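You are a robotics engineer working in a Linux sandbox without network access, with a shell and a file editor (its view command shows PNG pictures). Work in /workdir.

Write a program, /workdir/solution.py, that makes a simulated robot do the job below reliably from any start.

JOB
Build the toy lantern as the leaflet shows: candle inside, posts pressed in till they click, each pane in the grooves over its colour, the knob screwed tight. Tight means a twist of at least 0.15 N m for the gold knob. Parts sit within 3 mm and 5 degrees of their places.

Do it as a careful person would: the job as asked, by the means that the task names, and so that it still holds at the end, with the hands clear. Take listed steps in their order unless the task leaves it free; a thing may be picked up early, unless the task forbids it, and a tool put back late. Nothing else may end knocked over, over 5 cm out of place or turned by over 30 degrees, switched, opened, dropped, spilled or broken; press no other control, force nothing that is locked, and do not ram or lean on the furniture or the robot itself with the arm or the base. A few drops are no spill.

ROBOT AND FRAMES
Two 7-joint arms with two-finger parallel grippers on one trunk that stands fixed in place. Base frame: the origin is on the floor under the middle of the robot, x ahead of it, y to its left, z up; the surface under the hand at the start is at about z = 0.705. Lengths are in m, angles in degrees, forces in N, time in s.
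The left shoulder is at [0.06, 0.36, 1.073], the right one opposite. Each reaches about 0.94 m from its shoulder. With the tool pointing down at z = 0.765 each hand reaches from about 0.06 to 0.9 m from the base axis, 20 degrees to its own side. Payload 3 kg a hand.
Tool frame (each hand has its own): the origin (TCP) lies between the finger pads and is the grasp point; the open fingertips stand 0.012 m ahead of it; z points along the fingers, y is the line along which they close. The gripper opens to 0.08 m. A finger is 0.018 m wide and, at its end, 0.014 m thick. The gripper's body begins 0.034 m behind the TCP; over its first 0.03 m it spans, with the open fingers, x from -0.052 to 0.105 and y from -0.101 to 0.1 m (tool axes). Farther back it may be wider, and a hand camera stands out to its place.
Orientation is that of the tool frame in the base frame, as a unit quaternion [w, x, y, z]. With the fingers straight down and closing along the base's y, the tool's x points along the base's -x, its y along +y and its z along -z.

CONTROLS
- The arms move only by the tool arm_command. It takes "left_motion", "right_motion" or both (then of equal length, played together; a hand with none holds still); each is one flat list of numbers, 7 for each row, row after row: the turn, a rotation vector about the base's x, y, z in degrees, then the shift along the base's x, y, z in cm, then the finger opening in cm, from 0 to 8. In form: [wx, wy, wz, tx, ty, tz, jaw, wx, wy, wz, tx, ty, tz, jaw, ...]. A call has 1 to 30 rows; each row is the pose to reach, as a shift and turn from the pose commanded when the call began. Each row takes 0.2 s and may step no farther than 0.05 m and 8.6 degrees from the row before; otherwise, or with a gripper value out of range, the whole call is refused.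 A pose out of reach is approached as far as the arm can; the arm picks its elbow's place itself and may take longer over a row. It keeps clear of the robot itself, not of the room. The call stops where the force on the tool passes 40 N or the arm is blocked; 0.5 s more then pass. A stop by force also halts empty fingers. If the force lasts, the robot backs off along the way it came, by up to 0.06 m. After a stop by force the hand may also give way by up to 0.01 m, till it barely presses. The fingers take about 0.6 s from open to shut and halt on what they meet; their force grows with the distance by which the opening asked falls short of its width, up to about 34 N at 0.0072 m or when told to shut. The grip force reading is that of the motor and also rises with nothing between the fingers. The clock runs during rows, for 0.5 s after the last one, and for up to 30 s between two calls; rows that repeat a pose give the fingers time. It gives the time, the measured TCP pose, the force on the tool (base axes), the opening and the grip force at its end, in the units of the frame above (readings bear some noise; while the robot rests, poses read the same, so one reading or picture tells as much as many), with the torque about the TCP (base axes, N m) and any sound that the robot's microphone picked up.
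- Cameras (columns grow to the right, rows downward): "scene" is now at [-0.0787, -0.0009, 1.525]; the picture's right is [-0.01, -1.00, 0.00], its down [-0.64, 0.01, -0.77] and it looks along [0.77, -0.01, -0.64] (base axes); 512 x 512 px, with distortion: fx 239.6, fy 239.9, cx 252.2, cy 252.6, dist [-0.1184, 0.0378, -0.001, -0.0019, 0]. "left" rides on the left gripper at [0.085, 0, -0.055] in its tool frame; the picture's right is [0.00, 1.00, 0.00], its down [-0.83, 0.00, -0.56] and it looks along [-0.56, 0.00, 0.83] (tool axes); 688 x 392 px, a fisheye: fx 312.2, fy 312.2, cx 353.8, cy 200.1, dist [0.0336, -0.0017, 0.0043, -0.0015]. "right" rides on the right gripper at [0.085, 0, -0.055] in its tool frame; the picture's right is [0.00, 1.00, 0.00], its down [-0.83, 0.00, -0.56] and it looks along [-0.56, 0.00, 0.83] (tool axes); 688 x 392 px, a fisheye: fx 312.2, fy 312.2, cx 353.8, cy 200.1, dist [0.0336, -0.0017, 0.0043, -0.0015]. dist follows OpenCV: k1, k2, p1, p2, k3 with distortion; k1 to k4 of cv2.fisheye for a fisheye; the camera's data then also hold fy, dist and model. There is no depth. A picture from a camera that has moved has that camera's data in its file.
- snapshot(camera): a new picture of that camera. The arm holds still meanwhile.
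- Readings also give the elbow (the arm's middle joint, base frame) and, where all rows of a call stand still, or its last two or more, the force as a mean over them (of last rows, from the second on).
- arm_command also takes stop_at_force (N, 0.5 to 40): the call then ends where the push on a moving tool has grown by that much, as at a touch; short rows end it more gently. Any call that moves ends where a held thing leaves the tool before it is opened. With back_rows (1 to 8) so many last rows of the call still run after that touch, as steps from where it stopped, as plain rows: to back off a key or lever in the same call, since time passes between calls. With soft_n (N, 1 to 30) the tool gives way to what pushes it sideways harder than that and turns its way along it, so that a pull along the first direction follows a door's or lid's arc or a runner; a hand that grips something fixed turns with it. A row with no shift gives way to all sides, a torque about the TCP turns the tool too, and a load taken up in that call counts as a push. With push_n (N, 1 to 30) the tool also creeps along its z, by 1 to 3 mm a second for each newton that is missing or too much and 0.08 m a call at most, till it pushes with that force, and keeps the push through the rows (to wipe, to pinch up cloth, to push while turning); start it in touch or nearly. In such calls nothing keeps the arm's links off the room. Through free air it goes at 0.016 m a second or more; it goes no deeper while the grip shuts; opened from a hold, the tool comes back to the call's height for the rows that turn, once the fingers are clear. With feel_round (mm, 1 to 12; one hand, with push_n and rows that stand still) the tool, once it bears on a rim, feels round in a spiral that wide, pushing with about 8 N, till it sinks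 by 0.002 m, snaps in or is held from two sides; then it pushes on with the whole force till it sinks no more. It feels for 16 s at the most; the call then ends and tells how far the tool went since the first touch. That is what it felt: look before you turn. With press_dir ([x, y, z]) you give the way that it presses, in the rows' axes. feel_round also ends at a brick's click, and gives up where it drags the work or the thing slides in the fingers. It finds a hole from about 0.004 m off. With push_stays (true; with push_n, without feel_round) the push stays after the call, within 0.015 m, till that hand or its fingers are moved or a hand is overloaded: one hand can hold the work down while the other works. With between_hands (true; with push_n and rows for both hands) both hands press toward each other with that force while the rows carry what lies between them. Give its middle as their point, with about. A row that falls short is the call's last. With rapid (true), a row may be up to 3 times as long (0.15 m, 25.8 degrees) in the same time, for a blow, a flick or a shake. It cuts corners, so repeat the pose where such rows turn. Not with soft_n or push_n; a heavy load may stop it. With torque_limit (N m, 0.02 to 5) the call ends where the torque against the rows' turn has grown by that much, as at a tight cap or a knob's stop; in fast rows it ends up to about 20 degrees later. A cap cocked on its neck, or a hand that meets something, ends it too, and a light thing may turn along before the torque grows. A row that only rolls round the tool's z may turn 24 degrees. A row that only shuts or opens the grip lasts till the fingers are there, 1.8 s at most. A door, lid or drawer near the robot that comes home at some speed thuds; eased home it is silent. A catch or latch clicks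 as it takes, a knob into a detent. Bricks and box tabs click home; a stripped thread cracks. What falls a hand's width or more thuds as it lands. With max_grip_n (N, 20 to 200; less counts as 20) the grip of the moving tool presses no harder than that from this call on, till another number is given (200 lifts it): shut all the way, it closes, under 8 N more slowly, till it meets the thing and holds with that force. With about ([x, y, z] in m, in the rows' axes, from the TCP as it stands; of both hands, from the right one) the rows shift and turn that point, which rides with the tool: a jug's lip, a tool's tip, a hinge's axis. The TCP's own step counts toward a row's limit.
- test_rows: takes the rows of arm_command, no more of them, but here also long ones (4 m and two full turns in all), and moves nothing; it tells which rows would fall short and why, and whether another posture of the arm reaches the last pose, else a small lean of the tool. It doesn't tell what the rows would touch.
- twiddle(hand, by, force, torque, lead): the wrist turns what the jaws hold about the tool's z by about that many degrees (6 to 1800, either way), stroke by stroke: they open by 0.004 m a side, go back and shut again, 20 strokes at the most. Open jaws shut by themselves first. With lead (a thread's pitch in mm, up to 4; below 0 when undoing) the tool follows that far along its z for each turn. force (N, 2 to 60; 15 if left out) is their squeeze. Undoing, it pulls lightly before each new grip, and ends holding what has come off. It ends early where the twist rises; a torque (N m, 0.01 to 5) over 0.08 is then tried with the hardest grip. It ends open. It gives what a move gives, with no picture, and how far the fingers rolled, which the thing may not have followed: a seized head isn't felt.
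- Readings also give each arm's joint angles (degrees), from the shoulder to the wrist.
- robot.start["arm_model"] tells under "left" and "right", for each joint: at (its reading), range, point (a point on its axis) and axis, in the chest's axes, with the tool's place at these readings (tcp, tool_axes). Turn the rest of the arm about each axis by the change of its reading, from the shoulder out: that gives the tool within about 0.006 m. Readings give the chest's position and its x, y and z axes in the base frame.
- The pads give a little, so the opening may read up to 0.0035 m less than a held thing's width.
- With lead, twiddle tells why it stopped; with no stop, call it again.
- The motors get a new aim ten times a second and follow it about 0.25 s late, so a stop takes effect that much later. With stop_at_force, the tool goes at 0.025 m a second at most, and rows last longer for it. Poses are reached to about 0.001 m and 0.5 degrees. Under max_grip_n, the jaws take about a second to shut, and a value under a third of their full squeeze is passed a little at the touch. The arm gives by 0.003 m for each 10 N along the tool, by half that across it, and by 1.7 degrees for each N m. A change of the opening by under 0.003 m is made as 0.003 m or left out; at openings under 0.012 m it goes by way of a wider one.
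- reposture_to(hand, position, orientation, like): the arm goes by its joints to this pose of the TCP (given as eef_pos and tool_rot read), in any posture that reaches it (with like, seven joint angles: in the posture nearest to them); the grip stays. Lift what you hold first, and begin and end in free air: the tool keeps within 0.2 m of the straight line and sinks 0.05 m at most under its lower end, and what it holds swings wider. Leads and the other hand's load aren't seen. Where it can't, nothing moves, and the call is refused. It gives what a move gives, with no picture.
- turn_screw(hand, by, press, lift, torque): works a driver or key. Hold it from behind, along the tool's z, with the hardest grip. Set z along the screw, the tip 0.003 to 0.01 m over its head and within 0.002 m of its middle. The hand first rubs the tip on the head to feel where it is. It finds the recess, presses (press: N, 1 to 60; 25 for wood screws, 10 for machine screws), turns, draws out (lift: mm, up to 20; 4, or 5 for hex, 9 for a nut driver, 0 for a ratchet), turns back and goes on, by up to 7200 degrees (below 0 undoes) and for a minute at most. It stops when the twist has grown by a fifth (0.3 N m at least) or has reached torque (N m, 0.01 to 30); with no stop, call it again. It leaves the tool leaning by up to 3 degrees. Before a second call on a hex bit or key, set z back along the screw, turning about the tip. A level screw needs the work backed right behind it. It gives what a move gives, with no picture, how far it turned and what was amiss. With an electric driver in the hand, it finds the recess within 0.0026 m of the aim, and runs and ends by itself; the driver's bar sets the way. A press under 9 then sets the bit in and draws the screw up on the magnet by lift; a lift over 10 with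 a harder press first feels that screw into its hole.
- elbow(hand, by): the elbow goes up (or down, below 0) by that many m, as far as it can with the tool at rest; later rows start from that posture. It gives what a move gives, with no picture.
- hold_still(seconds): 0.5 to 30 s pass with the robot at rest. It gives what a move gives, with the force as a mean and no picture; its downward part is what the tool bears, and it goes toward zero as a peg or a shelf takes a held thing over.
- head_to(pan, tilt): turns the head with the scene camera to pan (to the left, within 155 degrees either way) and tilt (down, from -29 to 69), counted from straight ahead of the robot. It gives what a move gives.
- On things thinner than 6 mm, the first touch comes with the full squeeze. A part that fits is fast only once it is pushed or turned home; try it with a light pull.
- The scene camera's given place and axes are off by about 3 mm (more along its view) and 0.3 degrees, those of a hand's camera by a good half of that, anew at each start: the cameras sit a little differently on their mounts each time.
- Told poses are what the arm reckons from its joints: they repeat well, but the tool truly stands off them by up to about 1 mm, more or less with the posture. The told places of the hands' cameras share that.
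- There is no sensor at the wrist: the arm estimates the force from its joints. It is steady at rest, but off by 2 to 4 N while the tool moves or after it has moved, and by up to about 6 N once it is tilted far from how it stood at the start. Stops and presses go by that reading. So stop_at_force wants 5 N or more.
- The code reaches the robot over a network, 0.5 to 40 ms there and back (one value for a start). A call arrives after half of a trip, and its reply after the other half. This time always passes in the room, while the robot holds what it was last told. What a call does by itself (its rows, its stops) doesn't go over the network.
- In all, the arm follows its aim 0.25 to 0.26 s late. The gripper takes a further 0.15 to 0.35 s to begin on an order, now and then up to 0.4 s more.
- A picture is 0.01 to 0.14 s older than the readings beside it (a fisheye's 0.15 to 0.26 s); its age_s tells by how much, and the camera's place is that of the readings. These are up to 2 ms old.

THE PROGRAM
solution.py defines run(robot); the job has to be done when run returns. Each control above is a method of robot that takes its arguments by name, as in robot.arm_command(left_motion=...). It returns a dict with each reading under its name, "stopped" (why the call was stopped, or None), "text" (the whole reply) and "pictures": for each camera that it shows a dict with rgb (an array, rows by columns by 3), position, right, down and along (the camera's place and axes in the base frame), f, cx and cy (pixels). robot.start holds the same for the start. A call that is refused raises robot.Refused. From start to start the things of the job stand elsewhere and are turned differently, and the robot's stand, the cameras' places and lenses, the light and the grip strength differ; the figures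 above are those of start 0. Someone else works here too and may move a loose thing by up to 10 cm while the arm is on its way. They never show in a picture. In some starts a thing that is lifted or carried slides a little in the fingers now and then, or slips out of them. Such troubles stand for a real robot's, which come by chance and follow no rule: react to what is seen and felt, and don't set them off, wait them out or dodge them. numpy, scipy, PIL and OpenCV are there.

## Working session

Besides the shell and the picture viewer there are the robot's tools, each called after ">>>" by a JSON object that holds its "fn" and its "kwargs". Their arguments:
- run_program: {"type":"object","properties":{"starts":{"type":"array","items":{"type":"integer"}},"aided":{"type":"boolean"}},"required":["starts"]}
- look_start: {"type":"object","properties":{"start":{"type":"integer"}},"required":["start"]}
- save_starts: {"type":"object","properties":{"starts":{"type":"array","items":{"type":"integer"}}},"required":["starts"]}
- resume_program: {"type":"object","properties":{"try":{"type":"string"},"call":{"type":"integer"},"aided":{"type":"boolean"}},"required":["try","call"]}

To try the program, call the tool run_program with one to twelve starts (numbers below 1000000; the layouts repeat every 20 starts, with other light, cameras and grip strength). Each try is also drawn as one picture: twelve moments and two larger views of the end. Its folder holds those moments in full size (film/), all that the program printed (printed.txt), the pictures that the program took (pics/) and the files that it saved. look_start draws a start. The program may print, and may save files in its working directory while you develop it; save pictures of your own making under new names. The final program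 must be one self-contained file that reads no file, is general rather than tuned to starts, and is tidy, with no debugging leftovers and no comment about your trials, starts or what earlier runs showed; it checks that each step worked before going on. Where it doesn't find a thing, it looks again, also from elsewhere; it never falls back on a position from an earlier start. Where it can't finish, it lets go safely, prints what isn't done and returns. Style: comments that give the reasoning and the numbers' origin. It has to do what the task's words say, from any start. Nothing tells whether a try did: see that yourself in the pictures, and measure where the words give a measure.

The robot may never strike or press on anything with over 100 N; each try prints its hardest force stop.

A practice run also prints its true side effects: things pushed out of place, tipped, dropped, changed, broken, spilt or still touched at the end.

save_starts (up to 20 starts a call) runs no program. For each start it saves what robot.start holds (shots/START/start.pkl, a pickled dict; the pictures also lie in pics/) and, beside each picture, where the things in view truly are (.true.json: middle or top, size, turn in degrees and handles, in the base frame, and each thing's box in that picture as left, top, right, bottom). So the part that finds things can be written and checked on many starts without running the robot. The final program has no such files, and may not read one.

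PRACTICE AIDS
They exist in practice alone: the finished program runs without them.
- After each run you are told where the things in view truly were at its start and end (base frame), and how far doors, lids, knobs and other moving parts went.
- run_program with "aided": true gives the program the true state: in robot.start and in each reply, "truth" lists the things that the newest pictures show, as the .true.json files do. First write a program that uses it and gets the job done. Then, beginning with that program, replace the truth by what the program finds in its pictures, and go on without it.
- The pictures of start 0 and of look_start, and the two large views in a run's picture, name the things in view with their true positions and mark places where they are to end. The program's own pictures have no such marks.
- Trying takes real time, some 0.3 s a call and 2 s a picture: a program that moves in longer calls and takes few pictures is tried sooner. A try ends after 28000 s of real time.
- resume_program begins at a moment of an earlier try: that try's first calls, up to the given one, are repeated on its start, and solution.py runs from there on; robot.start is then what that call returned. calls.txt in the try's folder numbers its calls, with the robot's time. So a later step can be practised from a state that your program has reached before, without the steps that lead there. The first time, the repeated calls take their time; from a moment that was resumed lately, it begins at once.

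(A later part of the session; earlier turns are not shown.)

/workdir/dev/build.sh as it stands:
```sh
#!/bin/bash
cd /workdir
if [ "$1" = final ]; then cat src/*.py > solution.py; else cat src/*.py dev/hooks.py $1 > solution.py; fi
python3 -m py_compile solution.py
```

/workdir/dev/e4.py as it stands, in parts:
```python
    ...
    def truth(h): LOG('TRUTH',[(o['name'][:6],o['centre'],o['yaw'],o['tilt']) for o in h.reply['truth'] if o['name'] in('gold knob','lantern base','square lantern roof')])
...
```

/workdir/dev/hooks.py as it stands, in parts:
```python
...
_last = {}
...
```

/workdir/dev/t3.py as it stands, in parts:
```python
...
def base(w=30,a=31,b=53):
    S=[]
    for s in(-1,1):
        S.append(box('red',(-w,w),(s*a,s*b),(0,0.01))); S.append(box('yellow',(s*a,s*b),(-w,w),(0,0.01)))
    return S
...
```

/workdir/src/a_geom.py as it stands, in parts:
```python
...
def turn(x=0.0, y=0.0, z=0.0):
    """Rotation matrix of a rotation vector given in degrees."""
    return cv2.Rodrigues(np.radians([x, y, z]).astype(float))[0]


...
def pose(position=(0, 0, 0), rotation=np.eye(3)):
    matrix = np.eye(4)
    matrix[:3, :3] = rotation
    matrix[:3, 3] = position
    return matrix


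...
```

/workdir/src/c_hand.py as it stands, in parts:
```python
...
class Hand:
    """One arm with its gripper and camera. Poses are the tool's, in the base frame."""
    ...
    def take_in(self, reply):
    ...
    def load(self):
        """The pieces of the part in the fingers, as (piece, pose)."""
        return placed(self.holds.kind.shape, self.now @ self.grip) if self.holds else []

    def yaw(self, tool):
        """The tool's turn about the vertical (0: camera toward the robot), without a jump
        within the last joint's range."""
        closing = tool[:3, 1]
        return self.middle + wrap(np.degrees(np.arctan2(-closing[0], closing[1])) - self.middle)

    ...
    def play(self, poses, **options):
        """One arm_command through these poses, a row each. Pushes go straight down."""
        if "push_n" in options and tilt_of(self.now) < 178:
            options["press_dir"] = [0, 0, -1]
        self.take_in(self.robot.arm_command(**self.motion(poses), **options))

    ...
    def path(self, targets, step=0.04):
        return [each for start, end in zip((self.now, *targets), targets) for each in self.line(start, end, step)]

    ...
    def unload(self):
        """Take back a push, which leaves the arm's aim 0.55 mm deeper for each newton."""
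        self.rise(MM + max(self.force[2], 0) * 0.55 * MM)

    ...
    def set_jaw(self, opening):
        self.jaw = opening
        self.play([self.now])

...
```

```bash
cd /workdir && python3 - <<'E'
import json,re
T={}
for l in open('runs/039_start519/truth.txt'):
    c,t=json.loads(l); T[c]={o[0]:o for o in t}
s=open('runs/039_start519/log.txt').read()
a=s.split('< screw',1)[0]; a=a[a.rindex('> enter'):]
for c,p,F,tz,wd in re.findall(r'c(\d+) t\d+ \w \[(.*?)\] F (.*?) Tz (\S+) w (\S+)',a):
    t=T.get(int(c),{}); r=t.get('square lantern roof'); k=t.get('gold knob')
    p=[float(x) for x in p.split()]
    if float(wd)<30: print(c,p[:3],p[5],'F',F,'Tz',tz,'w',wd,'roof',r and ([round(x*1000) for x in r[1]],r[2]),'k',k and k[2])
E
```

```text
399 [714.1, -71.7, 945.5] 37.6 F 0.8 1.0 0.9 Tz -0.07 w 27.1 roof ([716, -72, 878], -82.0) k 129.0
400 [713.7, -73.1, 945.6] 38.1 F 0.5 0.1 -0.3 Tz -0.09 w 27.1 roof ([716, -72, 878], -82.0) k 129.0
401 [714.5, -72.9, 940.1] 38.1 F 0.5 -0.3 0.5 Tz -0.24 w 27.4 roof ([715, -72, 878], -82.0) k 129.0
402 [714.5, -72.7, 940.1] 38.0 F 0.4 -2.2 4.2 Tz -0.06 w 27.4 roof ([715, -72, 878], -82.0) k 129.0
403 [714.1, -72.1, 940.0] -1.7 F 0.4 0.4 5.0 Tz -0.03 w 27.1 roof ([715, -72, 878], -82.0) k 89.0
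415 [715.4, -70.7, 937.4] 23.2 F -2.8 0.5 -0.7 Tz 0.13 w 27.1 roof ([715, -72, 878], -82.0) k 89.0
416 [715.5, -71.6, 936.7] -69.6 F -2.7 -3.1 5.7 Tz 0.15 w 27.1 roof ([715, -72, 878], -82.0) k -3.0
417 [715.2, -70.2, 937.2] -69.5 F -0.6 -2.4 -0.1 Tz 0.11 w 27.1 roof ([715, -71, 878], -82.0) k -3.0
423 [715.4, -71.0, 938.1] -140.4 F 0.7 -0.7 2.1 Tz 0.06 w 27.1 roof ([715, -72, 878], -82.0) k -4.0
424 [715.5, -71.3, 937.5] 59.3 F -5.9 -3.8 5.0 Tz 0.14 w 27.4 roof ([716, -71, 878], -82.0) k -164.0
425 [715.1, -70.8, 936.8] -70.3 F -1.7 -2.0 5.1 Tz 0.09 w 27.1 roof ([715, -71, 878], -82.0) k 67.0
426 [715.0, -70.9, 936.8] -70.0 F -0.5 -1.2 0.9 Tz 0.04 w 27.1 roof ([715, -71, 878], -82.0) k 67.0
432 [715.6, -70.9, 935.8] -140.3 F -0.6 -1.7 0.5 Tz 0.08 w 26.9 roof ([715, -71, 878], -82.0) k 67.0
433 [715.4, -71.4, 935.4] 59.3 F -5.6 -2.9 6.2 Tz 0.12 w 26.9 roof ([716, -71, 878], -82.0) k -93.0
434 [715.6, -70.3, 934.8] -70.2 F -2.2 -0.6 6.1 Tz 0.09 w 26.9 roof ([716, -71, 878], -82.0) k 137.0
435 [715.4, -70.4, 936.4] -69.9 F -1.0 0.1 0.9 Tz 0.07 w 26.9 roof ([716, -71, 879], -82.0) k 138.0
441 [716.1, -71.2, 936.1] -140.2 F -1.2 -0.9 0.1 Tz 0.04 w 27.1 roof ([716, -72, 878], -82.0) k 137.0
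442 [716.2, -71.4, 935.8] 59.7 F -3.4 -4.4 5.0 Tz 0.14 w 26.9 roof ([716, -71, 878], -82.0) k -22.0
443 [715.7, -70.8, 935.0] -70.0 F -2.8 -2.3 5.0 Tz 0.22 w 26.9 roof ([716, -72, 878], -82.0) k -152.0
444 [715.6, -70.8, 936.7] -70.0 F -2.3 -1.4 1.3 Tz 0.13 w 26.9 roof ([716, -72, 879], -82.0) k -152.0
450 [715.8, -70.5, 934.4] -140.1 F -2.9 -1.7 2.8 Tz 0.13 w 26.9 roof ([715, -71, 878], -82.0) k -152.0
451 [716.0, -71.0, 934.2] 59.5 F -3.9 -3.4 3.8 Tz 0.14 w 26.9 roof ([716, -71, 878], -82.0) k 48.0
452 [715.5, -70.0, 933.2] -70.6 F -3.2 -0.5 6.8 Tz 0.05 w 26.9 roof ([716, -71, 878], -83.0) k -82.0
453 [715.5, -70.0, 935.2] -70.2 F -0.8 -2.3 0.7 Tz -0.05 w 26.9 roof ([716, -71, 879], -82.0) k -82.0
459 [715.1, -70.6, 933.4] -140.5 F -1.7 -2.2 1.5 Tz 0.0 w 26.9 roof ([715, -71, 878], -82.0) k -82.0
460 [716.0, -70.5, 932.8] 59.0 F -4.8 -3.2 6.5 Tz 0.13 w 26.9 roof ([716, -71, 878], -83.0) k 118.0
461 [715.8, -70.8, 932.3] -70.4 F -1.1 0.5 3.5 Tz 0.07 w 26.9 roof ([716, -71, 878], -83.0) k -12.0
462 [715.3, -71.0, 932.3] -70.0 F -0.3 1.0 -0.7 Tz 0.11 w 26.9 roof ([715, -71, 878], -82.0) k -12.0
468 [715.3, -70.4, 933.2] -140.1 F 0.7 -1.3 0.3 Tz 0.11 w 27.1 roof ([715, -71, 878], -82.0) k -12.0
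469 [715.5, -71.0, 932.9] 59.5 F -5.0 -2.0 4.8 Tz 0.18 w 27.1 roof ([716, -71, 878], -83.0) k -172.0
470 [715.5, -70.3, 932.3] -70.5 F -2.5 -0.2 3.3 Tz -0.01 w 27.1 roof ([716, -71, 878], -83.0) k 58.0
471 [715.2, -71.2, 932.4] -70.2 F -2.3 -0.9 -0.9 Tz 0.04 w 27.1 roof ([716, -72, 878], -83.0) k 58.0
477 [715.9, -71.4, 931.7] -140.2 F -2.5 -2.3 0.5 Tz 0.13 w 26.6 roof ([716, -72, 878], -83.0) k 58.0
478 [715.5, -71.8, 931.1] 59.5 F -3.4 -0.7 6.5 Tz 0.03 w 26.6 roof ([716, -72, 878], -83.0) k -102.0
479 [715.4, -71.0, 930.6] -42.8 F -2.2 -0.7 7.1 Tz 0.06 w 26.6 roof ([716, -72, 878], -83.0) k 155.0
480 [715.3, -71.1, 931.6] -42.5 F -1.5 -1.4 0.2 Tz 0.02 w 26.6 roof ([716, -72, 878], -82.0) k 156.0
486 [715.4, -71.0, 931.4] -140.0 F -2.0 0.6 0.0 Tz 0.16 w 26.9 roof ([716, -71, 878], -83.0) k 156.0
487 [715.8, -70.8, 931.3] -155.0 F -5.0 -2.9 10.5 Tz 0.04 w 26.9 roof ([716, -71, 878], -83.0) k 141.0
488 [716.5, -70.8, 930.6] -170.2 F -3.7 -0.9 11.8 Tz 0.21 w 26.9 roof ([716, -71, 878], -83.0) k 130.0
489 [716.5, -70.8, 930.5] -171.9 F -2.2 0.4 13.7 Tz 0.26 w 26.9 roof ([716, -71, 878], -83.0) k 129.0
490 [716.5, -70.7, 930.5] -173.6 F -1.9 -0.6 13.0 Tz 0.29 w 26.9 roof ([716, -71, 878], -83.0) k 127.0
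491 [716.5, -70.8, 930.5] -175.8 F -3.0 0.7 12.7 Tz 0.31 w 26.9 roof ([716, -71, 878], -83.0) k 126.0
492 [716.6, -70.9, 930.5] -177.5 F -2.0 1.5 12.1 Tz 0.3 w 26.9 roof ([716, -71, 878], -83.0) k 125.0
493 [716.6, -70.9, 930.5] -179.5 F -1.2 0.5 11.1 Tz 0.29 w 26.9 roof ([716, -71, 878], -83.0) k 124.0
494 [716.6, -70.9, 930.5] 178.2 F 0.0 0.2 11.8 Tz 0.23 w 26.9 roof ([716, -71, 878], -83.0) k 122.0
495 [716.8, -70.9, 930.5] 176.6 F -2.7 -0.3 11.8 Tz 0.25 w 26.9 roof ([716, -71, 878], -83.0) k 122.0
496 [717.7, -71.5, 930.4] 161.1 F -2.1 -2.3 13.0 Tz 0.2 w 27.1 roof ([715, -71, 878], -83.0) k 119.0
497 [717.3, -71.5, 930.4] 159.1 F -1.1 -2.6 10.4 Tz 0.23 w 27.1 roof ([715, -71, 878], -83.0) k 119.0
498 [717.0, -71.7, 930.6] 157.0 F -1.4 -2.5 13.8 Tz 0.2 w 27.1 roof ([715, -71, 878], -83.0) k 119.0
499 [716.9, -71.8, 930.6] 155.0 F -1.4 -2.7 12.6 Tz 0.23 w 27.1 roof ([715, -71, 878], -83.0) k 119.0
500 [717.6, -72.1, 930.5] 140.0 F -3.8 -5.5 14.8 Tz 0.25 w 26.9 roof ([715, -71, 878], -83.0) k 117.0
501 [717.4, -72.0, 930.4] 138.2 F -2.8 -5.9 16.3 Tz 0.26 w 26.9 roof ([715, -71, 878], -84.0) k 117.0
502 [717.3, -72.0, 930.4] 136.2 F -3.6 -5.2 14.8 Tz 0.27 w 26.9 roof ([716, -71, 878], -84.0) k 117.0
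503 [717.2, -72.2, 930.4] 134.0 F -1.2 -4.3 16.8 Tz 0.12 w 26.9 roof ([715, -71, 878], -84.0) k 117.0
504 [717.2, -72.2, 930.4] 132.2 F -1.0 -6.1 15.1 Tz 0.3 w 26.9 roof ([715, -71, 878], -84.0) k 117.0
505 [716.4, -71.7, 930.4] 129.9 F -3.6 -5.5 13.7 Tz 0.14 w 26.9 roof ([715, -70, 878], -84.0) k 116.0
506 [715.8, -70.6, 930.6] 115.2 F -4.7 -2.1 9.3 Tz 0.26 w 27.1 roof ([714, -67, 878], -89.0) k 110.0
507 [715.6, -71.0, 930.6] 113.3 F -4.0 -0.1 6.5 Tz 0.35 w 27.1 roof ([714, -67, 878], -89.0) k 110.0
508 [715.6, -71.6, 930.5] 111.1 F -4.9 -0.8 10.1 Tz 0.19 w 27.4 roof ([714, -67, 878], -89.0) k 110.0
509 [715.6, -71.5, 930.6] 109.0 F -5.7 -3.9 7.9 Tz 0.34 w 27.4 roof ([714, -67, 878], -89.0) k 109.0
510 [715.3, -71.8, 930.5] 107.2 F -5.3 -4.2 7.7 Tz 0.19 w 27.4 roof ([714, -67, 878], -90.0) k 109.0
511 [715.1, -71.7, 930.6] 105.0 F -4.5 -4.4 9.5 Tz 0.14 w 27.1 roof ([714, -66, 878], -90.0) k 109.0
512 [716.1, -70.7, 931.0] 90.2 F -4.4 -3.8 13.1 Tz 0.22 w 26.9 roof ([715, -65, 878], -91.0) k 107.0
513 [715.3, -70.2, 931.0] 88.4 F -2.2 -2.2 10.5 Tz 0.25 w 26.9 roof ([715, -65, 878], -92.0) k 107.0
514 [716.1, -69.9, 930.8] 86.4 F -3.4 -2.6 13.2 Tz 0.26 w 26.9 roof ([716, -65, 879], -92.0) k 107.0
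515 [716.0, -69.6, 930.7] 84.2 F -3.2 0.0 13.7 Tz 0.25 w 27.1 roof ([716, -65, 879], -92.0) k 107.0
516 [715.9, -68.3, 930.5] 81.8 F -6.0 1.6 10.4 Tz 0.21 w 27.1 roof ([716, -63, 878], -94.0) k 104.0
517 [715.9, -67.2, 929.8] 67.2 F -2.2 1.5 12.1 Tz 0.22 w 27.1 roof ([718, -63, 878], -97.0) k 101.0
518 [715.9, -68.0, 929.6] 65.3 F -1.5 1.4 11.7 Tz 0.26 w 27.1 roof ([718, -63, 878], -98.0) k 101.0
519 [715.7, -67.2, 929.1] 63.5 F -2.3 3.6 11.0 Tz 0.19 w 27.1 roof ([718, -62, 878], -98.0) k 101.0
520 [715.7, -67.2, 928.6] 61.3 F -1.5 3.7 11.8 Tz 0.21 w 27.4 roof ([718, -62, 878], -98.0) k 100.0
521 [715.5, -70.6, 929.3] 61.0 F -3.0 -0.1 1.7 Tz 0.14 w 27.4 roof ([718, -65, 879], -98.0) k 100.0
526 [715.0, -70.4, 931.5] -140.2 F -3.1 -0.1 -0.5 Tz 0.13 w 27.1 roof ([721, -64, 879], -97.0) k 101.0
527 [718.0, -70.7, 928.8] -155.4 F 1.2 -0.9 9.2 Tz 0.23 w 26.9 roof ([727, -67, 878], -109.0) k 89.0
528 [716.2, -70.9, 926.9] -157.2 F -3.4 -1.8 11.1 Tz 0.27 w 26.2 roof ([727, -67, 878], -109.0) k 89.0
529 [715.9, -70.8, 926.1] -159.1 F -3.1 -1.1 11.4 Tz 0.21 w 25.9 roof ([727, -67, 878], -109.0) k 89.0
530 [715.7, -70.3, 925.5] -161.2 F -5.1 -1.0 11.4 Tz 0.28 w 25.9 roof ([727, -67, 878], -109.0) k 89.0
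531 [715.7, -69.9, 925.2] -163.1 F -5.1 0.4 10.9 Tz 0.27 w 25.9 roof ([728, -66, 878], -110.0) k 89.0
532 [714.8, -71.7, 920.2] -165.2 F -3.2 -1.9 0.9 Tz 0.02 w 0.0 roof ([736, -68, 880], -109.0) k 89.0
```

```bash
cd /workdir && n=$(grep -n "c399 " runs/039_start519/log.txt | head -1 | cut -d: -f1); sed -n "$((n-2)),$((n+46))p" runs/039_start519/log.txt | cut -c1-170; n=$(grep -n "c532 " runs/039_start519/log.txt | head -1 | cut -d: -f1); sed -n "$((n)),$((n+40))p" runs/039_start519/log.txt | grep -v "^    c" | cut -c1-170
```

```text
   fit see_lantern [79] [716.1 -71.4 728.6 -0.0 -0.0 7.9] d [-0.3 -0.9 -0.4 -0.1 -0.0 -0.3] 0.88
> enter left 
    c399 t571 l [714.1 -71.7 945.5 18.0 -23.6 37.6] F 0.8 1.0 0.9 Tz -0.07 w 27.1   T[2, 0, 6] tilt 0 E 118 J 9 62 55 65 -78 80 104
    c400 t572 l [713.7 -73.1 945.6 18.6 -24.1 38.1] F 0.5 0.1 -0.3 Tz -0.09 w 27.1   T[2, 0, 7] tilt 0 E 118 J 10 62 55 65 -79 81 104
    c401 t574 l [714.5 -72.9 940.1 18.6 -24.1 38.1] F 0.5 -0.3 0.5 Tz -0.24 w 27.4 row 6 (left hand): TOUCH  T[2, 0, 6] tilt 0 E 118 J 10 62 54 65 -78 80 104
< enter True 
> press_home left 
    c402 t575 l [714.5 -72.7 940.1 18.2 -23.7 38.0] F 0.4 -2.2 4.2 Tz -0.06 w 27.4   T[2, 0, 6] tilt 0 E 118 J 10 62 54 65 -78 80 104
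    c403 t576 l [714.1 -72.1 940.0 -0.9 -30.1 -1.7] F 0.4 0.4 5.0 Tz -0.03 w 27.1   T[2, 0, 6] tilt 0 E 120 J -5 58 58 83 -82 56 75
< press_home True 
> let_go left
    c404 t578 l [714.0 -72.2 939.9 -0.9 -30.0 -1.8] F 0.4 0.7 0.5 Tz 0.0 w 32.2    E 120 J -5 58 58 83 -82 56 75
    c405 t579 l [714.0 -72.2 939.9 -0.9 -30.0 -1.8] F 0.5 0.6 0.6 Tz 0.01 w 45.1    E 120 J -5 58 58 83 -82 56 75
    c406 t581 l [714.9 -72.5 968.4 -0.9 -30.0 -1.8] F -0.2 0.7 0.0 Tz -0.15 w 45.1    E 122 J -5 56 59 83 -80 57 73
> see_home left knob  
> inspect left knob 
   fit see_lantern [80] [716.5 -71.8 728.6 -0.0 -0.0 8.2] d [0.4 -0.4 -0.4 -0.0 0.0 0.3] 0.44
   fit inspect [80] [716.0 -71.7 920.1 -0.0 -0.1 7.9] d [0.0 -0.4 5.5 0.0 -0.0 0.0] 0.22
   fit inspect [80] [716.0 -71.8 923.3 0.0 -0.0 7.9] d [0.0 -0.5 1.7 0.1 0.0 -0.0] 0.61
< inspect 8.7 
> take_again knob 
    c409 t584 l [459.4 420.5 1020.8 -0.4 15.1 0.2] F -0.4 1.4 -0.6 Tz -0.07 w 45.1    E 128 J -104 54 108 134 -44 90 31
    c411 t588 r [715.9 -70.2 979.2 -0.1 -0.1 22.7] F -0.6 -1.0 1.8 Tz 0.1 w 45.6    E 128 J 13 36 15 82 -10 64 6
   fit see_lantern [81] [715.4 -70.6 728.3 0.0 -0.0 8.4] d [-0.5 0.8 -0.7 0.0 -0.0 0.5] 0.93
> grip right knob
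    c413 t589 r [716.5 -71.9 974.1 -0.1 -0.1 23.7] F -2.4 -1.4 1.6 Tz 0.11 w 45.6    E 128 J 13 36 15 82 -10 63 5
    c414 t591 r [715.4 -70.7 937.4 -0.1 -0.0 23.2] F -3.1 0.9 -0.6 Tz 0.17 w 45.6    E 127 J 13 38 14 84 -10 59 6
    c415 t593 r [715.4 -70.7 937.4 -0.1 -0.0 23.2] F -2.8 0.5 -0.7 Tz 0.13 w 27.1    E 127 J 13 38 14 84 -10 59 6
< grip True 
> screw right
    c416 t594 r [715.5 -71.6 936.7 0.0 -0.2 -69.6] F -2.7 -3.1 5.7 Tz 0.15 w 27.1   T[-1, 0, 4] tilt 0 E 127 J 26 37 -2 84 2 58 92
> regrip right 
    c417 t596 r [715.2 -70.2 937.2 -0.1 -0.1 -69.5] F -0.6 -2.4 -0.1 Tz 0.11 w 27.1   T[0, 0, 3] tilt 1 E 127 J 26 37 -2 84 2 58 93
    c418 t598 r [715.1 -70.2 937.1 -0.1 -0.1 -70.0] F -0.9 -0.5 0.1 Tz 0.13 w 45.1    E 127 J 26 37 -2 84 2 58 93
    c419 t598 r [715.3 -71.0 941.1 -0.1 -0.1 -70.0] F 0.0 -0.5 -1.5 Tz -0.07 w 45.1    E 128 J 26 37 -2 84 2 59 93
    c420 t600 r [715.6 -71.2 940.9 -0.2 -0.2 90.3] F -1.9 -0.3 -0.9 Tz 0.0 w 45.1    E 127 J 6 40 24 84 -18 60 -57
    c421 t602 r [715.6 -70.9 941.4 0.0 0.0 -139.6] F -0.6 -0.2 0.9 Tz -0.02 w 45.1    E 125 J -10 47 46 82 -35 66 -178
    c422 t603 r [715.3 -70.8 938.2 -0.1 -0.0 -139.9] F 0.5 0.7 2.3 Tz 0.07 w 45.1    E 124 J -9 47 46 82 -36 65 -178
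    c423 t604 r [715.4 -71.0 938.1 -0.1 -0.0 -140.4] F 0.7 -0.7 2.1 Tz 0.06 w 27.1   T[-1, 1, 4] tilt 0 E 125 J -9 47 46 82 -36 65 -178
    c424 t607 r [715.5 -71.3 937.5 -0.2 0.0 59.3] F -5.9 -3.8 5.0 Tz 0.14 w 27.4   T[-1, 0, 4] tilt 0 E 127 J 10 39 18 84 -13 60 -28
    c425 t609 r [715.1 -70.8 936.8 0.0 0.0 -70.3] F -1.7 -2.0 5.1 Tz 0.09 w 27.1   T[0, 0, 5] tilt 0 E 127 J 27 38 -4 84 3 58 92
> regrip right 
    c426 t609 r [715.0 -70.9 936.8 0.0 0.0 -70.0] F -0.5 -1.2 0.9 Tz 0.04 w 27.1   T[0, 0, 5] tilt 0 E 127 J 27 38 -4 84 3 59 92
    c427 t610 r [714.9 -70.8 936.8 0.0 0.0 -69.8] F -1.0 0.5 0.7 Tz 0.11 w 45.1    E 127 J 27 38 -4 84 3 59 92
    c428 t611 r [715.9 -70.9 940.6 0.0 0.0 -69.8] F -1.6 -1.3 1.2 Tz 0.03 w 45.1    E 127 J 27 37 -4 84 3 59 92
    c429 t613 r [715.9 -71.6 940.7 -0.2 -0.1 90.6] F 0.8 -1.1 -0.4 Tz 0.04 w 45.1    E 127 J 7 39 22 83 -16 60 -58
    c430 t615 r [715.9 -71.1 941.4 0.1 0.0 -139.8] F -1.3 0.4 0.6 Tz 0.09 w 45.1    E 125 J -8 46 43 82 -33 65 -180
    c431 t615 r [715.5 -70.6 935.8 -0.0 0.1 -140.2] F -1.2 -0.8 0.7 Tz 0.08 w 45.1    E 125 J -7 46 43 82 -33 64 -179
    c432 t617 r [715.6 -70.9 935.8 0.0 -0.1 -140.3] F -0.6 -1.7 0.5 Tz 0.08 w 26.9   T[-1, 0, 4] tilt 0 E 125 J -8 46 43 83 -33 64 -179
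> survey 
> find_lantern 
< find_lantern True [727.2 -64.8 729.7 0.0 0.0 -19.3]
> find_parts 
< find_parts False  trays 2
> fetch knob 
> survey 
> find_lantern 
< find_lantern True [727.6 -64.7 729.6 0.0 0.0 -19.2]
> find_parts 
< find_parts False  trays 2
> survey 
> find_lantern 
< find_lantern True [728.2 -65.3 729.7 0.0 0.0 -18.9]
```

```bash
cd /workdir && cat > dev/t33.py <<'E'
import glob,re,json,os,numpy as np,sys
pool=[]
for d in sorted(glob.glob('/workdir/runs/0[2-9]*')):
    if not any(a in d for a in sys.argv[1:]) or not os.path.exists(d+'/truth.txt'): continue
    s=open(d+'/log.txt').read()
    if '> screw' not in s: continue
    a=s[:s.index('> screw')]; a=s[a.rindex('> enter'):]
    a=a.split('< screw',1)[0].split('> see_home')[0] if '> take_again' not in a.split('> screw')[0] else a.split('< screw',1)[0]
    rows=re.findall(r'c(\d+) t\d+ (\w) \[(.*?)\] F (.*?) Tz (\S+) w (\S+)',a)
    who=rows[-1][1]
    T={}
    for l in open(d+'/truth.txt'):
        c,t=json.loads(l); T[c]={o[0]:o for o in t}
    rel=0; last=None; cw=[]; ccw=[]; other=[]; load=[]; base=[]
    for c,h,p,F,tz,wd in rows:
        p=[float(x) for x in p.split()]; t=T.get(int(c),{}); tz=float(tz); wd=float(wd)
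        if not('gold knob' in t and 'square lantern roof' in t): continue
        r=t['gold knob'][2]-t['square lantern roof'][2]; base.append(t['square lantern roof'][2])
        if last:
            dy=(last[0]-p[5]+10)%360-10
            rel+=(last[2]-r+10)%360-10 if wd<30 and last[1]<30 and h==last[3] else (last[2]-r+180)%360-180
            if h==who:
                if rel<2140: (other if abs(dy)<3 else cw if wd<30 else ccw).append(tz)
                elif wd<30 and dy>.5: load.append((rel,tz,float(F.split()[2]),dy))
        last=(p[5],wd,r,h)
    if not load: continue
    lv=np.mean(cw); L=np.array(load); fin=L[:,0].max(); end=L[L[:,0]>=fin-2]
    print(d[-12:],who,'cw %.2f ccw %.2f other %.2f'%(lv,np.mean(ccw),np.mean(other)),'final',int(fin),'n',len(L),'T end %.2f (n %d)'%(end[:,1].mean()-lv,len(end)),'base turned',round((base[-1]-base[0]+180)%360-180),'w',wd, ' '.join('%d:%.2f'%(b,L[(L[:,0]>=b)&(L[:,0]<b+4),1].mean()-lv) for b in range(2152,2180,4) if ((L[:,0]>=b)&(L[:,0]<b+4)).sum()>1))
    pool+=[(x[0],x[1]-lv) for x in L]
P=np.array(pool)
print([(b,round(P[(P[:,0]>=b)&(P[:,0]<b+3),1].mean(),2),int(((P[:,0]>=b)&(P[:,0]<b+3)).sum())) for b in range(2140,2182,3) if ((P[:,0]>=b)&(P[:,0]<b+3)).any()])
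E
python3 dev/t33.py 035_ 036_ 039_ 2>&1 | sed 's/np.float64//g'
```

```text
035_start401 r cw 0.22 ccw 0.20 other 0.24 final 2175 n 17 T end 0.30 (n 8) base turned -3 w 27.1 2160:0.19 2164:0.24 2168:0.30 2172:0.30
035_start402 l cw 0.01 ccw -0.01 other 0.03 final 2173 n 10 T end 0.38 (n 5) base turned -5 w 27.0 2168:0.42 2172:0.36
035_start403 l cw 0.14 ccw 0.16 other 0.10 final 2176 n 18 T end 0.27 (n 18) base turned -15 w 27.0 2172:0.23 2176:0.30
035_start404 r cw 0.04 ccw -0.00 other 0.04 final 2174 n 13 T end 0.40 (n 2) base turned 0 w 26.9 2164:0.30 2168:0.33 2172:0.40
035_start406 l cw 0.09 ccw 0.08 other 0.08 final 2175 n 17 T end 0.28 (n 8) base turned -2 w 27.0 2160:0.24 2164:0.26 2172:0.28
035_start407 l cw 0.08 ccw 0.02 other 0.02 final 2183 n 44 T end 0.40 (n 3) base turned -30 w 27.4 2164:0.23 2168:0.14 2176:0.45
035_start409 l cw -0.05 ccw -0.01 other -0.04 final 2176 n 14 T end 0.25 (n 8) base turned -3 w 26.7 2168:0.16 2172:0.25
035_start410 l cw 0.10 ccw 0.09 other 0.12 final 2169 n 10 T end 0.23 (n 7) base turned 0 w 27.4 2164:0.19 2168:0.24
035_start419 r cw -0.01 ccw -0.05 other -0.02 final 2171 n 17 T end 0.27 (n 11) base turned -1 w 27.2 2160:0.20 2164:0.26 2168:0.28
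036_start420 l cw 0.05 ccw 0.10 other 0.07 final 2172 n 17 T end 0.30 (n 8) base turned -4 w 27.0 2160:0.27 2164:0.33 2168:0.28 2172:0.35
036_start425 l cw 0.04 ccw 0.01 other 0.05 final 2173 n 16 T end 0.24 (n 9) base turned -5 w 27.2 2168:0.24 2172:0.23
036_start428 l cw -0.01 ccw -0.03 other -0.00 final 2170 n 11 T end 0.26 (n 8) base turned -1 w 26.8 2168:0.26
036_start431 l cw -0.03 ccw -0.06 other -0.04 final 2171 n 19 T end 0.24 (n 12) base turned -1 w 27.3 2160:0.16 2164:0.22 2168:0.24
036_start432 l cw 0.03 ccw 0.01 other 0.02 final 2174 n 31 T end 0.18 (n 22) base turned -6 w 27.4 2160:0.15 2164:0.32 2172:0.18
036_start433 l cw -0.11 ccw -0.13 other -0.13 final 2172 n 14 T end 0.21 (n 8) base turned 0 w 26.7 2160:0.12 2168:0.26 2172:0.13
036_start434 l cw 0.07 ccw 0.05 other 0.07 final 2174 n 17 T end 0.33 (n 8) base turned -1 w 27.0 2164:0.35 2168:0.34 2172:0.33
036_start435 l cw 0.01 ccw 0.00 other -0.00 final 2170 n 17 T end 0.23 (n 4) base turned -2 w 27.3 2160:0.23 2164:0.21 2168:0.23
036_start436 l cw 0.09 ccw 0.08 other 0.10 final 2171 n 50 T end 0.15 (n 41) base turned -19 w 26.9 2160:0.09 2168:0.15
036_start437 l cw -0.06 ccw -0.08 other -0.05 final 2170 n 13 T end 0.23 (n 9) base turned -3 w 27.2 2160:0.11 2168:0.23
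036_start438 l cw 0.16 ccw 0.17 other 0.18 final 2178 n 17 T end 0.40 (n 5) base turned -3 w 27.0 2164:0.23 2168:0.26 2172:0.40 2176:0.40
036_start447 l cw -0.06 ccw -0.10 other -0.06 final 2170 n 14 T end 0.24 (n 8) base turned -2 w 27.0 2168:0.24
039_start510 l cw -0.06 ccw -0.07 other -0.05 final 2170 n 10 T end 0.34 (n 6) base turned 2 w 26.9 2164:0.31 2168:0.34
039_start511 l cw -0.09 ccw -0.15 other -0.08 final 2175 n 17 T end 0.29 (n 8) base turned -1 w 27.0 2160:0.14 2164:0.32 2172:0.29
039_start512 l cw 0.00 ccw -0.05 other -0.02 final 2167 n 15 T end 0.23 (n 5) base turned -1 w 27.0 2160:0.16 2164:0.23
039_start513 l cw -0.02 ccw -0.09 other -0.03 final 2169 n 10 T end 0.25 (n 5) base turned -2 w 27.0 2164:0.14 2168:0.25
039_start514 l cw -0.01 ccw -0.04 other -0.01 final 2170 n 10 T end 0.28 (n 8) base turned 0 w 26.6 2168:0.28
039_start515 l cw -0.01 ccw -0.05 other -0.05 final 2175 n 17 T end 0.34 (n 8) base turned 2 w 26.9 2160:0.18 2164:0.18 2172:0.34
039_start516 l cw 0.10 ccw 0.10 other 0.10 final 2171 n 17 T end 0.20 (n 15) base turned -4 w 26.8 2168:0.20
039_start517 l cw 0.08 ccw 0.05 other 0.06 final 2167 n 10 T end 0.22 (n 8) base turned -4 w 26.7 2164:0.22
039_start518 l cw 0.04 ccw 0.01 other 0.03 final 2174 n 17 T end 0.26 (n 7) base turned -1 w 27.1 2164:0.23 2172:0.26
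039_start519 r cw 0.11 ccw 0.06 other 0.07 final 2173 n 40 T end 0.12 (n 23) base turned -27 w 79.9 2156:0.13 2160:0.19 2164:0.15 2168:0.11 2172:0.12
[(2140, (-0.07), 2), (2143, (0.02), 8), (2146, (0.05), 20), (2149, (0.08), 6), (2152, (0.1), 2), (2155, (0.03), 2), (2158, (0.14), 21), (2161, (0.17), 53), (2164, (0.24), 56), (2167, (0.22), 94), (2170, (0.21), 185), (2173, (0.27), 87), (2176, (0.34), 18), (2179, (0.53), 3)]
```

```bash
cd /workdir && cat > dev/e20.py <<'E'
def run(robot):
    hand = Hand(robot, 'right'); hand.jaw = 0
    out = open('scan.txt', 'w')
    def note(tag):
        r = _last['right']; t = {o['name']: o for o in r.get('truth', [])}
        k, f = t.get('gold knob'), t.get('square lantern roof')
        out.write(_json.dumps([tag, round(hand.yaw(hand.now), 1), hand.twists[-1], round(hand.width*1000, 2), r['right_grip_force'], list(hand.force), list(np.round(hand.now[:3, 3]*1000, 1)), k and k['yaw'], f and f['yaw'], f and f['centre']]) + '\n'); out.flush()
    for i in range(70):
        hand.play([pose(hand.now[:3, 3], turn(z=-2 * s) @ hand.now[:3, :3]) for s in (0.5, 1, 1)], push_n=12)
        note('a')
    hand.unload()
    hand.set_jaw(0.045)
    r = robot.twiddle(hand='right', by=60, torque=0.2, lead=1.25)
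    hand.take_in(r); note('tw'); print([l for l in r['text'].split('\n') if not l.startswith(_known)], r['stopped'])
E
dev/build.sh dev/e20.py; sed -n 484,488p runs/039_start519/calls.txt
```

```text
484 696.0 s arm_command
485 696.7 s arm_command
486 697.8 s arm_command
487 698.9 s arm_command
488 700.0 s arm_command
```

>>> {"fn": "resume_program", "kwargs": {"try": "039_start519", "call": 486, "aided": true}}

```text
start 519: the program ran to its end; ended at 791 s after 73 calls; force stops 0; side effects: none; picture: runs/040_start519/film.png
truly, at the start (base frame, m): lantern base middle [0.716, -0.075, 0.72], turned 7.0 degrees; toy candle middle [0.588, -0.059, 0.729], turned 53.0 degrees; red picture pane middle [0.733, -0.251, 0.759], turned -91.0 degrees; yellow picture pane middle [0.673, -0.25, 0.759], turned -91.0 degrees; yellow picture pane middle [0.553, -0.248, 0.759], turned -91.0 degrees; red picture pane middle [0.613, -0.249, 0.759], turned -91.0 degrees; square lantern roof middle [0.584, -0.39, 0.758], turned -91.0 degrees; green lantern bead middle [0.625, 0.319, 0.718], turned -31.0 degrees; round lantern roof middle [0.72, -0.385, 0.724], turned -91.0 degrees; lantern post middle [0.705, 0.33, 0.774], turned -90.0 degrees; lantern post middle [0.705, 0.27, 0.774], turned -90.0 degrees; lantern post middle [0.705, 0.21, 0.774], turned -90.0 degrees; lantern post middle [0.705, 0.15, 0.774], turned -90.0 degrees; gold knob middle [0.528, 0.176, 0.721], turned 91.0 degrees; tray of lantern panes middle [0.641, -0.329, 0.716], turned -91.0 degrees; tray of lantern posts middle [0.645, 0.24, 0.715], turned -90.0 degrees
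truly, at the end (base frame, m): lantern base middle [0.719, -0.068, 0.72], turned -26.0 degrees; toy candle middle [0.72, -0.068, 0.753], turned 13.0 degrees; red picture pane middle [0.702, -0.105, 0.778], turned 155.0 degrees; yellow picture pane middle [0.758, -0.086, 0.778], turned -115.0 degrees; yellow picture pane middle [0.681, -0.05, 0.778], turned -115.0 degrees; red picture pane middle [0.737, -0.029, 0.778], turned 155.0 degrees; square lantern roof middle [0.719, -0.068, 0.878], turned -115.0 degrees; green lantern bead middle [0.72, -0.068, 0.879], turned -57.0 degrees; round lantern roof middle [0.72, -0.068, 0.901], turned -123.0 degrees; lantern post middle [0.663, -0.087, 0.777], turned -25.0 degrees; lantern post middle [0.776, -0.048, 0.777], turned -26.0 degrees; lantern post middle [0.7, -0.012, 0.777], turned -115.0 degrees; lantern post middle [0.739, -0.124, 0.777], turned -116.0 degrees; gold knob middle [0.719, -0.068, 0.926], turned 84.0 degrees; blue stacking ring middle [0.835, -0.22, 0.714], turned -90.0 degrees; green stacking ring middle [0.915, -0.165, 0.714], turned -90.0 degrees
truly, parts that move: middle birch drawer slides from 0 (shut) to 304 (open) mm: 0 at the start, 0 to 0 on the way, 0 at the end; left birch drawer slides from 0 (shut) to 304 (open) mm: 0 at the start, 0 to 0 on the way, 0 at the end; top grey drawer slides from 0 (shut) to 296 (open) mm: 0 at the start, 0 to 0 on the way, 0 at the end
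['fingers rolled: 17.0', 'strokes: 2'] the twist at the wrist rose to the torque asked for
```

```bash
cd /workdir && python3 - <<'E'
import json
for l in open('runs/040_start519/scan.txt'):
    t,yaw,tz,w,gf,F,p,k,f,c=json.loads(l)
    print(t,yaw,'Tz',tz,'w',w,'gf',gf,F,p,'rel',k-f,'phase',round((k-yaw)%30),'roof',f,[round(x*1000) for x in c[:2]])
E
```

```text
a 217.9 Tz 0.12 w 26.9 gf 25.0 [-5.0, -2.0, 11.0] [715.8, -70.9, 931.3] rel 237.0 phase 26 roof -83.0 [716, -71]
a 216.1 Tz 0.15 w 26.9 gf 24.5 [-5.5, -2.4, 12.1] [716.3, -70.8, 931.2] rel 235.0 phase 26 roof -83.0 [716, -71]
a 214.0 Tz 0.11 w 26.9 gf 24.9 [-6.4, -2.3, 12.4] [716.3, -70.7, 930.7] rel 233.0 phase 26 roof -83.0 [716, -71]
a 211.9 Tz 0.11 w 26.9 gf 25.2 [-6.4, 0.2, 13.8] [716.1, -70.7, 930.7] rel 231.0 phase 26 roof -83.0 [716, -71]
a 210.0 Tz 0.16 w 26.9 gf 24.5 [-6.7, -1.5, 12.7] [716.2, -70.6, 930.7] rel 230.0 phase 27 roof -83.0 [716, -71]
a 207.9 Tz 0.12 w 26.9 gf 25.0 [-3.0, 0.0, 12.4] [716.1, -70.6, 930.6] rel 228.0 phase 27 roof -83.0 [716, -71]
a 206.0 Tz 0.09 w 26.9 gf 25.4 [-4.7, -1.3, 13.0] [716.2, -70.6, 930.6] rel 226.0 phase 27 roof -83.0 [716, -71]
a 203.9 Tz 0.03 w 26.9 gf 24.6 [-2.8, -2.8, 10.7] [716.2, -70.5, 930.6] rel 224.0 phase 27 roof -83.0 [716, -71]
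a 202.1 Tz 0.03 w 26.9 gf 25.2 [-6.2, -1.1, 11.7] [716.3, -70.5, 930.6] rel 222.0 phase 27 roof -83.0 [716, -71]
a 200.1 Tz 0.14 w 26.9 gf 25.3 [-4.6, -1.3, 12.3] [716.3, -70.6, 930.6] rel 220.0 phase 27 roof -83.0 [716, -71]
a 197.8 Tz 0.14 w 26.9 gf 25.1 [-3.0, -1.4, 12.6] [716.2, -70.6, 930.6] rel 218.0 phase 27 roof -83.0 [716, -71]
a 196.0 Tz 0.15 w 26.9 gf 24.8 [-3.4, -1.0, 13.4] [716.2, -70.6, 930.5] rel 216.0 phase 27 roof -83.0 [716, -71]
a 194.1 Tz 0.18 w 26.9 gf 24.2 [-5.1, -2.1, 12.9] [716.3, -70.6, 930.5] rel 215.0 phase 28 roof -83.0 [716, -71]
a 192.1 Tz 0.22 w 26.9 gf 24.8 [-2.3, -2.6, 12.5] [716.2, -70.6, 930.5] rel 213.0 phase 28 roof -83.0 [716, -71]
a 190.3 Tz 0.18 w 26.9 gf 25.5 [-2.5, -1.9, 10.6] [716.3, -70.6, 930.6] rel 212.0 phase 29 roof -83.0 [716, -71]
a 188.0 Tz 0.26 w 26.9 gf 24.6 [-0.9, -1.6, 12.2] [716.3, -70.6, 930.6] rel 211.0 phase 0 roof -83.0 [716, -71]
a 186.1 Tz 0.22 w 26.9 gf 25.0 [-2.2, -1.5, 12.5] [716.2, -70.6, 930.6] rel 210.0 phase 1 roof -83.0 [716, -71]
a 184.4 Tz 0.31 w 26.9 gf 24.8 [-1.1, -1.4, 10.7] [716.3, -70.6, 930.6] rel 209.0 phase 2 roof -83.0 [716, -71]
a 182.2 Tz 0.23 w 26.9 gf 25.4 [0.2, -0.6, 10.7] [716.3, -70.7, 930.6] rel 207.0 phase 2 roof -83.0 [716, -71]
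a 180.0 Tz 0.22 w 26.9 gf 24.7 [-2.0, -2.4, 12.6] [716.6, -70.6, 930.6] rel 207.0 phase 4 roof -83.0 [716, -71]
a 178.5 Tz 0.32 w 26.9 gf 25.1 [-2.6, 0.3, 11.5] [716.6, -70.7, 930.6] rel 206.0 phase 4 roof -83.0 [716, -71]
a 176.3 Tz 0.29 w 26.9 gf 25.0 [-2.1, 0.6, 11.1] [716.6, -70.7, 930.6] rel 204.0 phase 5 roof -83.0 [716, -71]
a 174.4 Tz 0.29 w 26.9 gf 25.3 [-2.2, -1.2, 10.2] [717.0, -70.9, 930.4] rel 204.0 phase 7 roof -83.0 [716, -71]
a 172.7 Tz 0.31 w 27.1 gf 25.2 [-3.6, -2.1, 12.4] [717.1, -70.8, 930.4] rel 203.0 phase 7 roof -83.0 [716, -71]
a 170.6 Tz 0.25 w 27.1 gf 24.7 [-2.0, -1.4, 12.2] [717.3, -71.0, 930.4] rel 202.0 phase 8 roof -83.0 [716, -71]
a 168.4 Tz 0.25 w 27.1 gf 24.8 [-0.7, -2.9, 12.8] [717.4, -71.1, 930.4] rel 203.0 phase 11 roof -84.0 [716, -71]
a 166.3 Tz 0.19 w 27.4 gf 24.7 [-1.3, -3.0, 12.6] [717.4, -71.1, 930.4] rel 203.0 phase 13 roof -84.0 [716, -71]
a 164.1 Tz 0.17 w 27.4 gf 25.4 [0.9, -3.2, 11.6] [717.3, -71.2, 930.4] rel 202.0 phase 14 roof -84.0 [716, -71]
a 161.9 Tz 0.17 w 27.4 gf 24.8 [2.2, -4.4, 12.8] [717.3, -71.3, 930.4] rel 202.0 phase 16 roof -84.0 [716, -71]
a 160.3 Tz 0.2 w 27.1 gf 25.0 [0.7, -3.3, 11.9] [717.4, -71.4, 930.4] rel 202.0 phase 18 roof -84.0 [716, -71]
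a 158.1 Tz 0.17 w 27.1 gf 24.7 [-3.2, -4.5, 12.8] [717.3, -71.3, 930.4] rel 202.0 phase 20 roof -84.0 [716, -71]
a 156.0 Tz 0.05 w 27.1 gf 25.3 [0.8, -1.8, 11.3] [717.1, -71.6, 930.4] rel 202.0 phase 22 roof -84.0 [716, -71]
a 154.3 Tz 0.33 w 27.1 gf 25.0 [0.8, -1.6, 10.9] [717.1, -71.6, 930.4] rel 202.0 phase 24 roof -84.0 [716, -71]
a 152.0 Tz 0.23 w 26.9 gf 25.2 [1.8, -3.0, 12.8] [717.1, -71.6, 930.4] rel 202.0 phase 26 roof -84.0 [716, -71]
a 150.2 Tz 0.24 w 26.9 gf 25.2 [-2.8, -3.6, 13.6] [717.1, -71.7, 930.4] rel 202.0 phase 28 roof -84.0 [716, -71]
a 148.4 Tz 0.34 w 26.9 gf 24.7 [-2.4, -2.6, 11.4] [717.0, -71.8, 930.5] rel 202.0 phase 30 roof -84.0 [716, -71]
a 146.3 Tz 0.3 w 26.9 gf 25.7 [-4.9, -5.9, 13.2] [717.0, -71.7, 930.4] rel 201.0 phase 1 roof -84.0 [715, -71]
a 144.3 Tz 0.35 w 26.9 gf 24.9 [-1.3, -2.6, 11.7] [717.2, -72.0, 930.4] rel 201.0 phase 3 roof -84.0 [715, -71]
a 141.9 Tz 0.16 w 26.9 gf 25.6 [-4.0, -3.1, 9.9] [716.8, -71.6, 930.4] rel 202.0 phase 5 roof -85.0 [715, -70]
a 140.2 Tz 0.27 w 26.9 gf 25.5 [-3.9, -3.3, 12.7] [716.8, -71.8, 930.4] rel 202.0 phase 7 roof -85.0 [715, -70]
a 137.9 Tz 0.12 w 26.9 gf 24.7 [-3.3, -3.7, 10.1] [716.7, -71.7, 930.3] rel 201.0 phase 8 roof -85.0 [715, -70]
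a 136.1 Tz 0.3 w 26.9 gf 25.4 [-3.5, -3.4, 12.4] [716.8, -72.0, 930.3] rel 201.0 phase 10 roof -85.0 [715, -70]
a 134.1 Tz 0.31 w 26.9 gf 24.9 [-4.4, -4.0, 11.8] [717.0, -72.0, 930.3] rel 201.0 phase 12 roof -85.0 [715, -70]
a 132.1 Tz 0.19 w 26.6 gf 25.3 [-4.4, -4.2, 11.7] [716.8, -72.0, 930.3] rel 201.0 phase 14 roof -85.0 [714, -69]
a 130.5 Tz 0.27 w 26.9 gf 25.2 [-4.1, -2.8, 10.7] [716.4, -71.7, 930.4] rel 201.0 phase 14 roof -86.0 [714, -69]
a 128.0 Tz 0.25 w 26.9 gf 24.8 [-5.9, -3.5, 11.8] [716.1, -71.0, 930.5] rel 201.0 phase 16 roof -87.0 [713, -68]
a 126.1 Tz 0.33 w 26.9 gf 25.4 [-6.6, -4.2, 12.7] [716.2, -71.4, 930.5] rel 201.0 phase 18 roof -87.0 [713, -68]
a 124.1 Tz 0.26 w 26.9 gf 25.1 [-4.3, -2.4, 10.8] [716.1, -71.2, 930.5] rel 200.0 phase 19 roof -87.0 [713, -68]
a 122.4 Tz 0.39 w 27.1 gf 24.8 [-5.3, -4.5, 12.4] [716.3, -70.9, 930.6] rel 201.0 phase 21 roof -88.0 [714, -67]
a 120.5 Tz 0.36 w 27.1 gf 24.8 [-5.6, -4.6, 12.5] [716.6, -70.1, 930.7] rel 200.0 phase 22 roof -88.0 [714, -67]
a 118.4 Tz 0.46 w 27.1 gf 25.0 [-5.2, -2.7, 9.7] [715.5, -70.0, 930.5] rel 200.0 phase 24 roof -88.0 [714, -67]
a 116.5 Tz 0.36 w 27.4 gf 24.8 [-5.1, -1.9, 12.4] [715.5, -69.7, 930.5] rel 200.0 phase 26 roof -88.0 [714, -67]
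a 114.4 Tz 0.3 w 27.4 gf 25.3 [-4.5, -1.5, 12.6] [715.4, -69.6, 930.5] rel 201.0 phase 28 roof -89.0 [714, -67]
a 112.2 Tz 0.33 w 27.4 gf 24.9 [-5.9, 1.0, 14.3] [715.6, -69.5, 930.5] rel 200.0 phase 29 roof -89.0 [714, -66]
a 110.1 Tz 0.32 w 27.4 gf 24.6 [-2.9, 0.8, 11.6] [715.8, -68.7, 930.3] rel 200.0 phase 30 roof -90.0 [715, -65]
a 108.2 Tz 0.24 w 27.4 gf 24.9 [-1.7, 2.7, 11.5] [715.6, -68.3, 930.2] rel 200.0 phase 1 roof -91.0 [715, -65]
a 106.4 Tz 0.21 w 27.4 gf 24.4 [-1.8, 2.3, 11.6] [715.5, -68.3, 930.2] rel 200.0 phase 3 roof -91.0 [715, -65]
a 104.3 Tz 0.26 w 27.4 gf 24.9 [-1.9, 3.4, 11.6] [715.5, -68.6, 930.2] rel 200.0 phase 5 roof -91.0 [715, -65]
a 102.2 Tz 0.26 w 27.1 gf 24.8 [-3.5, 0.9, 12.6] [715.4, -68.7, 930.2] rel 200.0 phase 7 roof -91.0 [715, -65]
a 100.4 Tz 0.22 w 27.1 gf 24.9 [-4.6, 2.6, 12.3] [715.6, -68.5, 930.2] rel 200.0 phase 9 roof -91.0 [715, -65]
a 98.4 Tz 0.25 w 26.9 gf 24.9 [-3.2, 1.8, 10.5] [715.4, -68.5, 930.3] rel 199.0 phase 10 roof -91.0 [715, -65]
a 96.5 Tz 0.4 w 26.9 gf 25.3 [-5.0, 2.0, 11.9] [716.0, -67.6, 930.2] rel 200.0 phase 12 roof -92.0 [716, -65]
a 94.5 Tz 0.27 w 26.9 gf 25.0 [-2.8, 3.0, 12.6] [716.1, -67.5, 930.3] rel 199.0 phase 12 roof -92.0 [716, -65]
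a 92.8 Tz 0.27 w 26.9 gf 25.3 [-0.9, 2.1, 11.4] [716.0, -68.1, 930.4] rel 199.0 phase 14 roof -92.0 [716, -65]
a 90.8 Tz 0.38 w 26.9 gf 24.6 [-3.0, 2.5, 11.4] [716.0, -67.6, 930.2] rel 200.0 phase 16 roof -93.0 [716, -65]
a 88.5 Tz 0.32 w 26.9 gf 24.6 [0.0, 1.3, 11.2] [716.6, -68.4, 930.3] rel 199.0 phase 16 roof -94.0 [717, -66]
a 86.3 Tz 0.33 w 26.9 gf 25.4 [-1.0, 2.4, 12.6] [716.6, -68.3, 930.2] rel 199.0 phase 19 roof -94.0 [717, -66]
a 84.5 Tz 0.27 w 26.9 gf 25.2 [0.0, 2.6, 11.4] [716.5, -68.3, 930.2] rel 199.0 phase 20 roof -94.0 [717, -66]
a 82.7 Tz 0.23 w 27.1 gf 25.0 [0.5, 2.8, 12.1] [716.4, -68.5, 930.3] rel 199.0 phase 22 roof -94.0 [717, -66]
a 80.8 Tz 0.32 w 27.1 gf 25.0 [0.2, 4.1, 11.7] [716.5, -68.5, 930.4] rel 199.0 phase 24 roof -94.0 [717, -66]
tw 49.3 Tz 0.05 w 42.2 gf 0.1 [-1.2, -0.7, -0.7] [716.0, -71.4, 929.1] rel 199.0 phase 5 roof -115.0 [719, -68]
```

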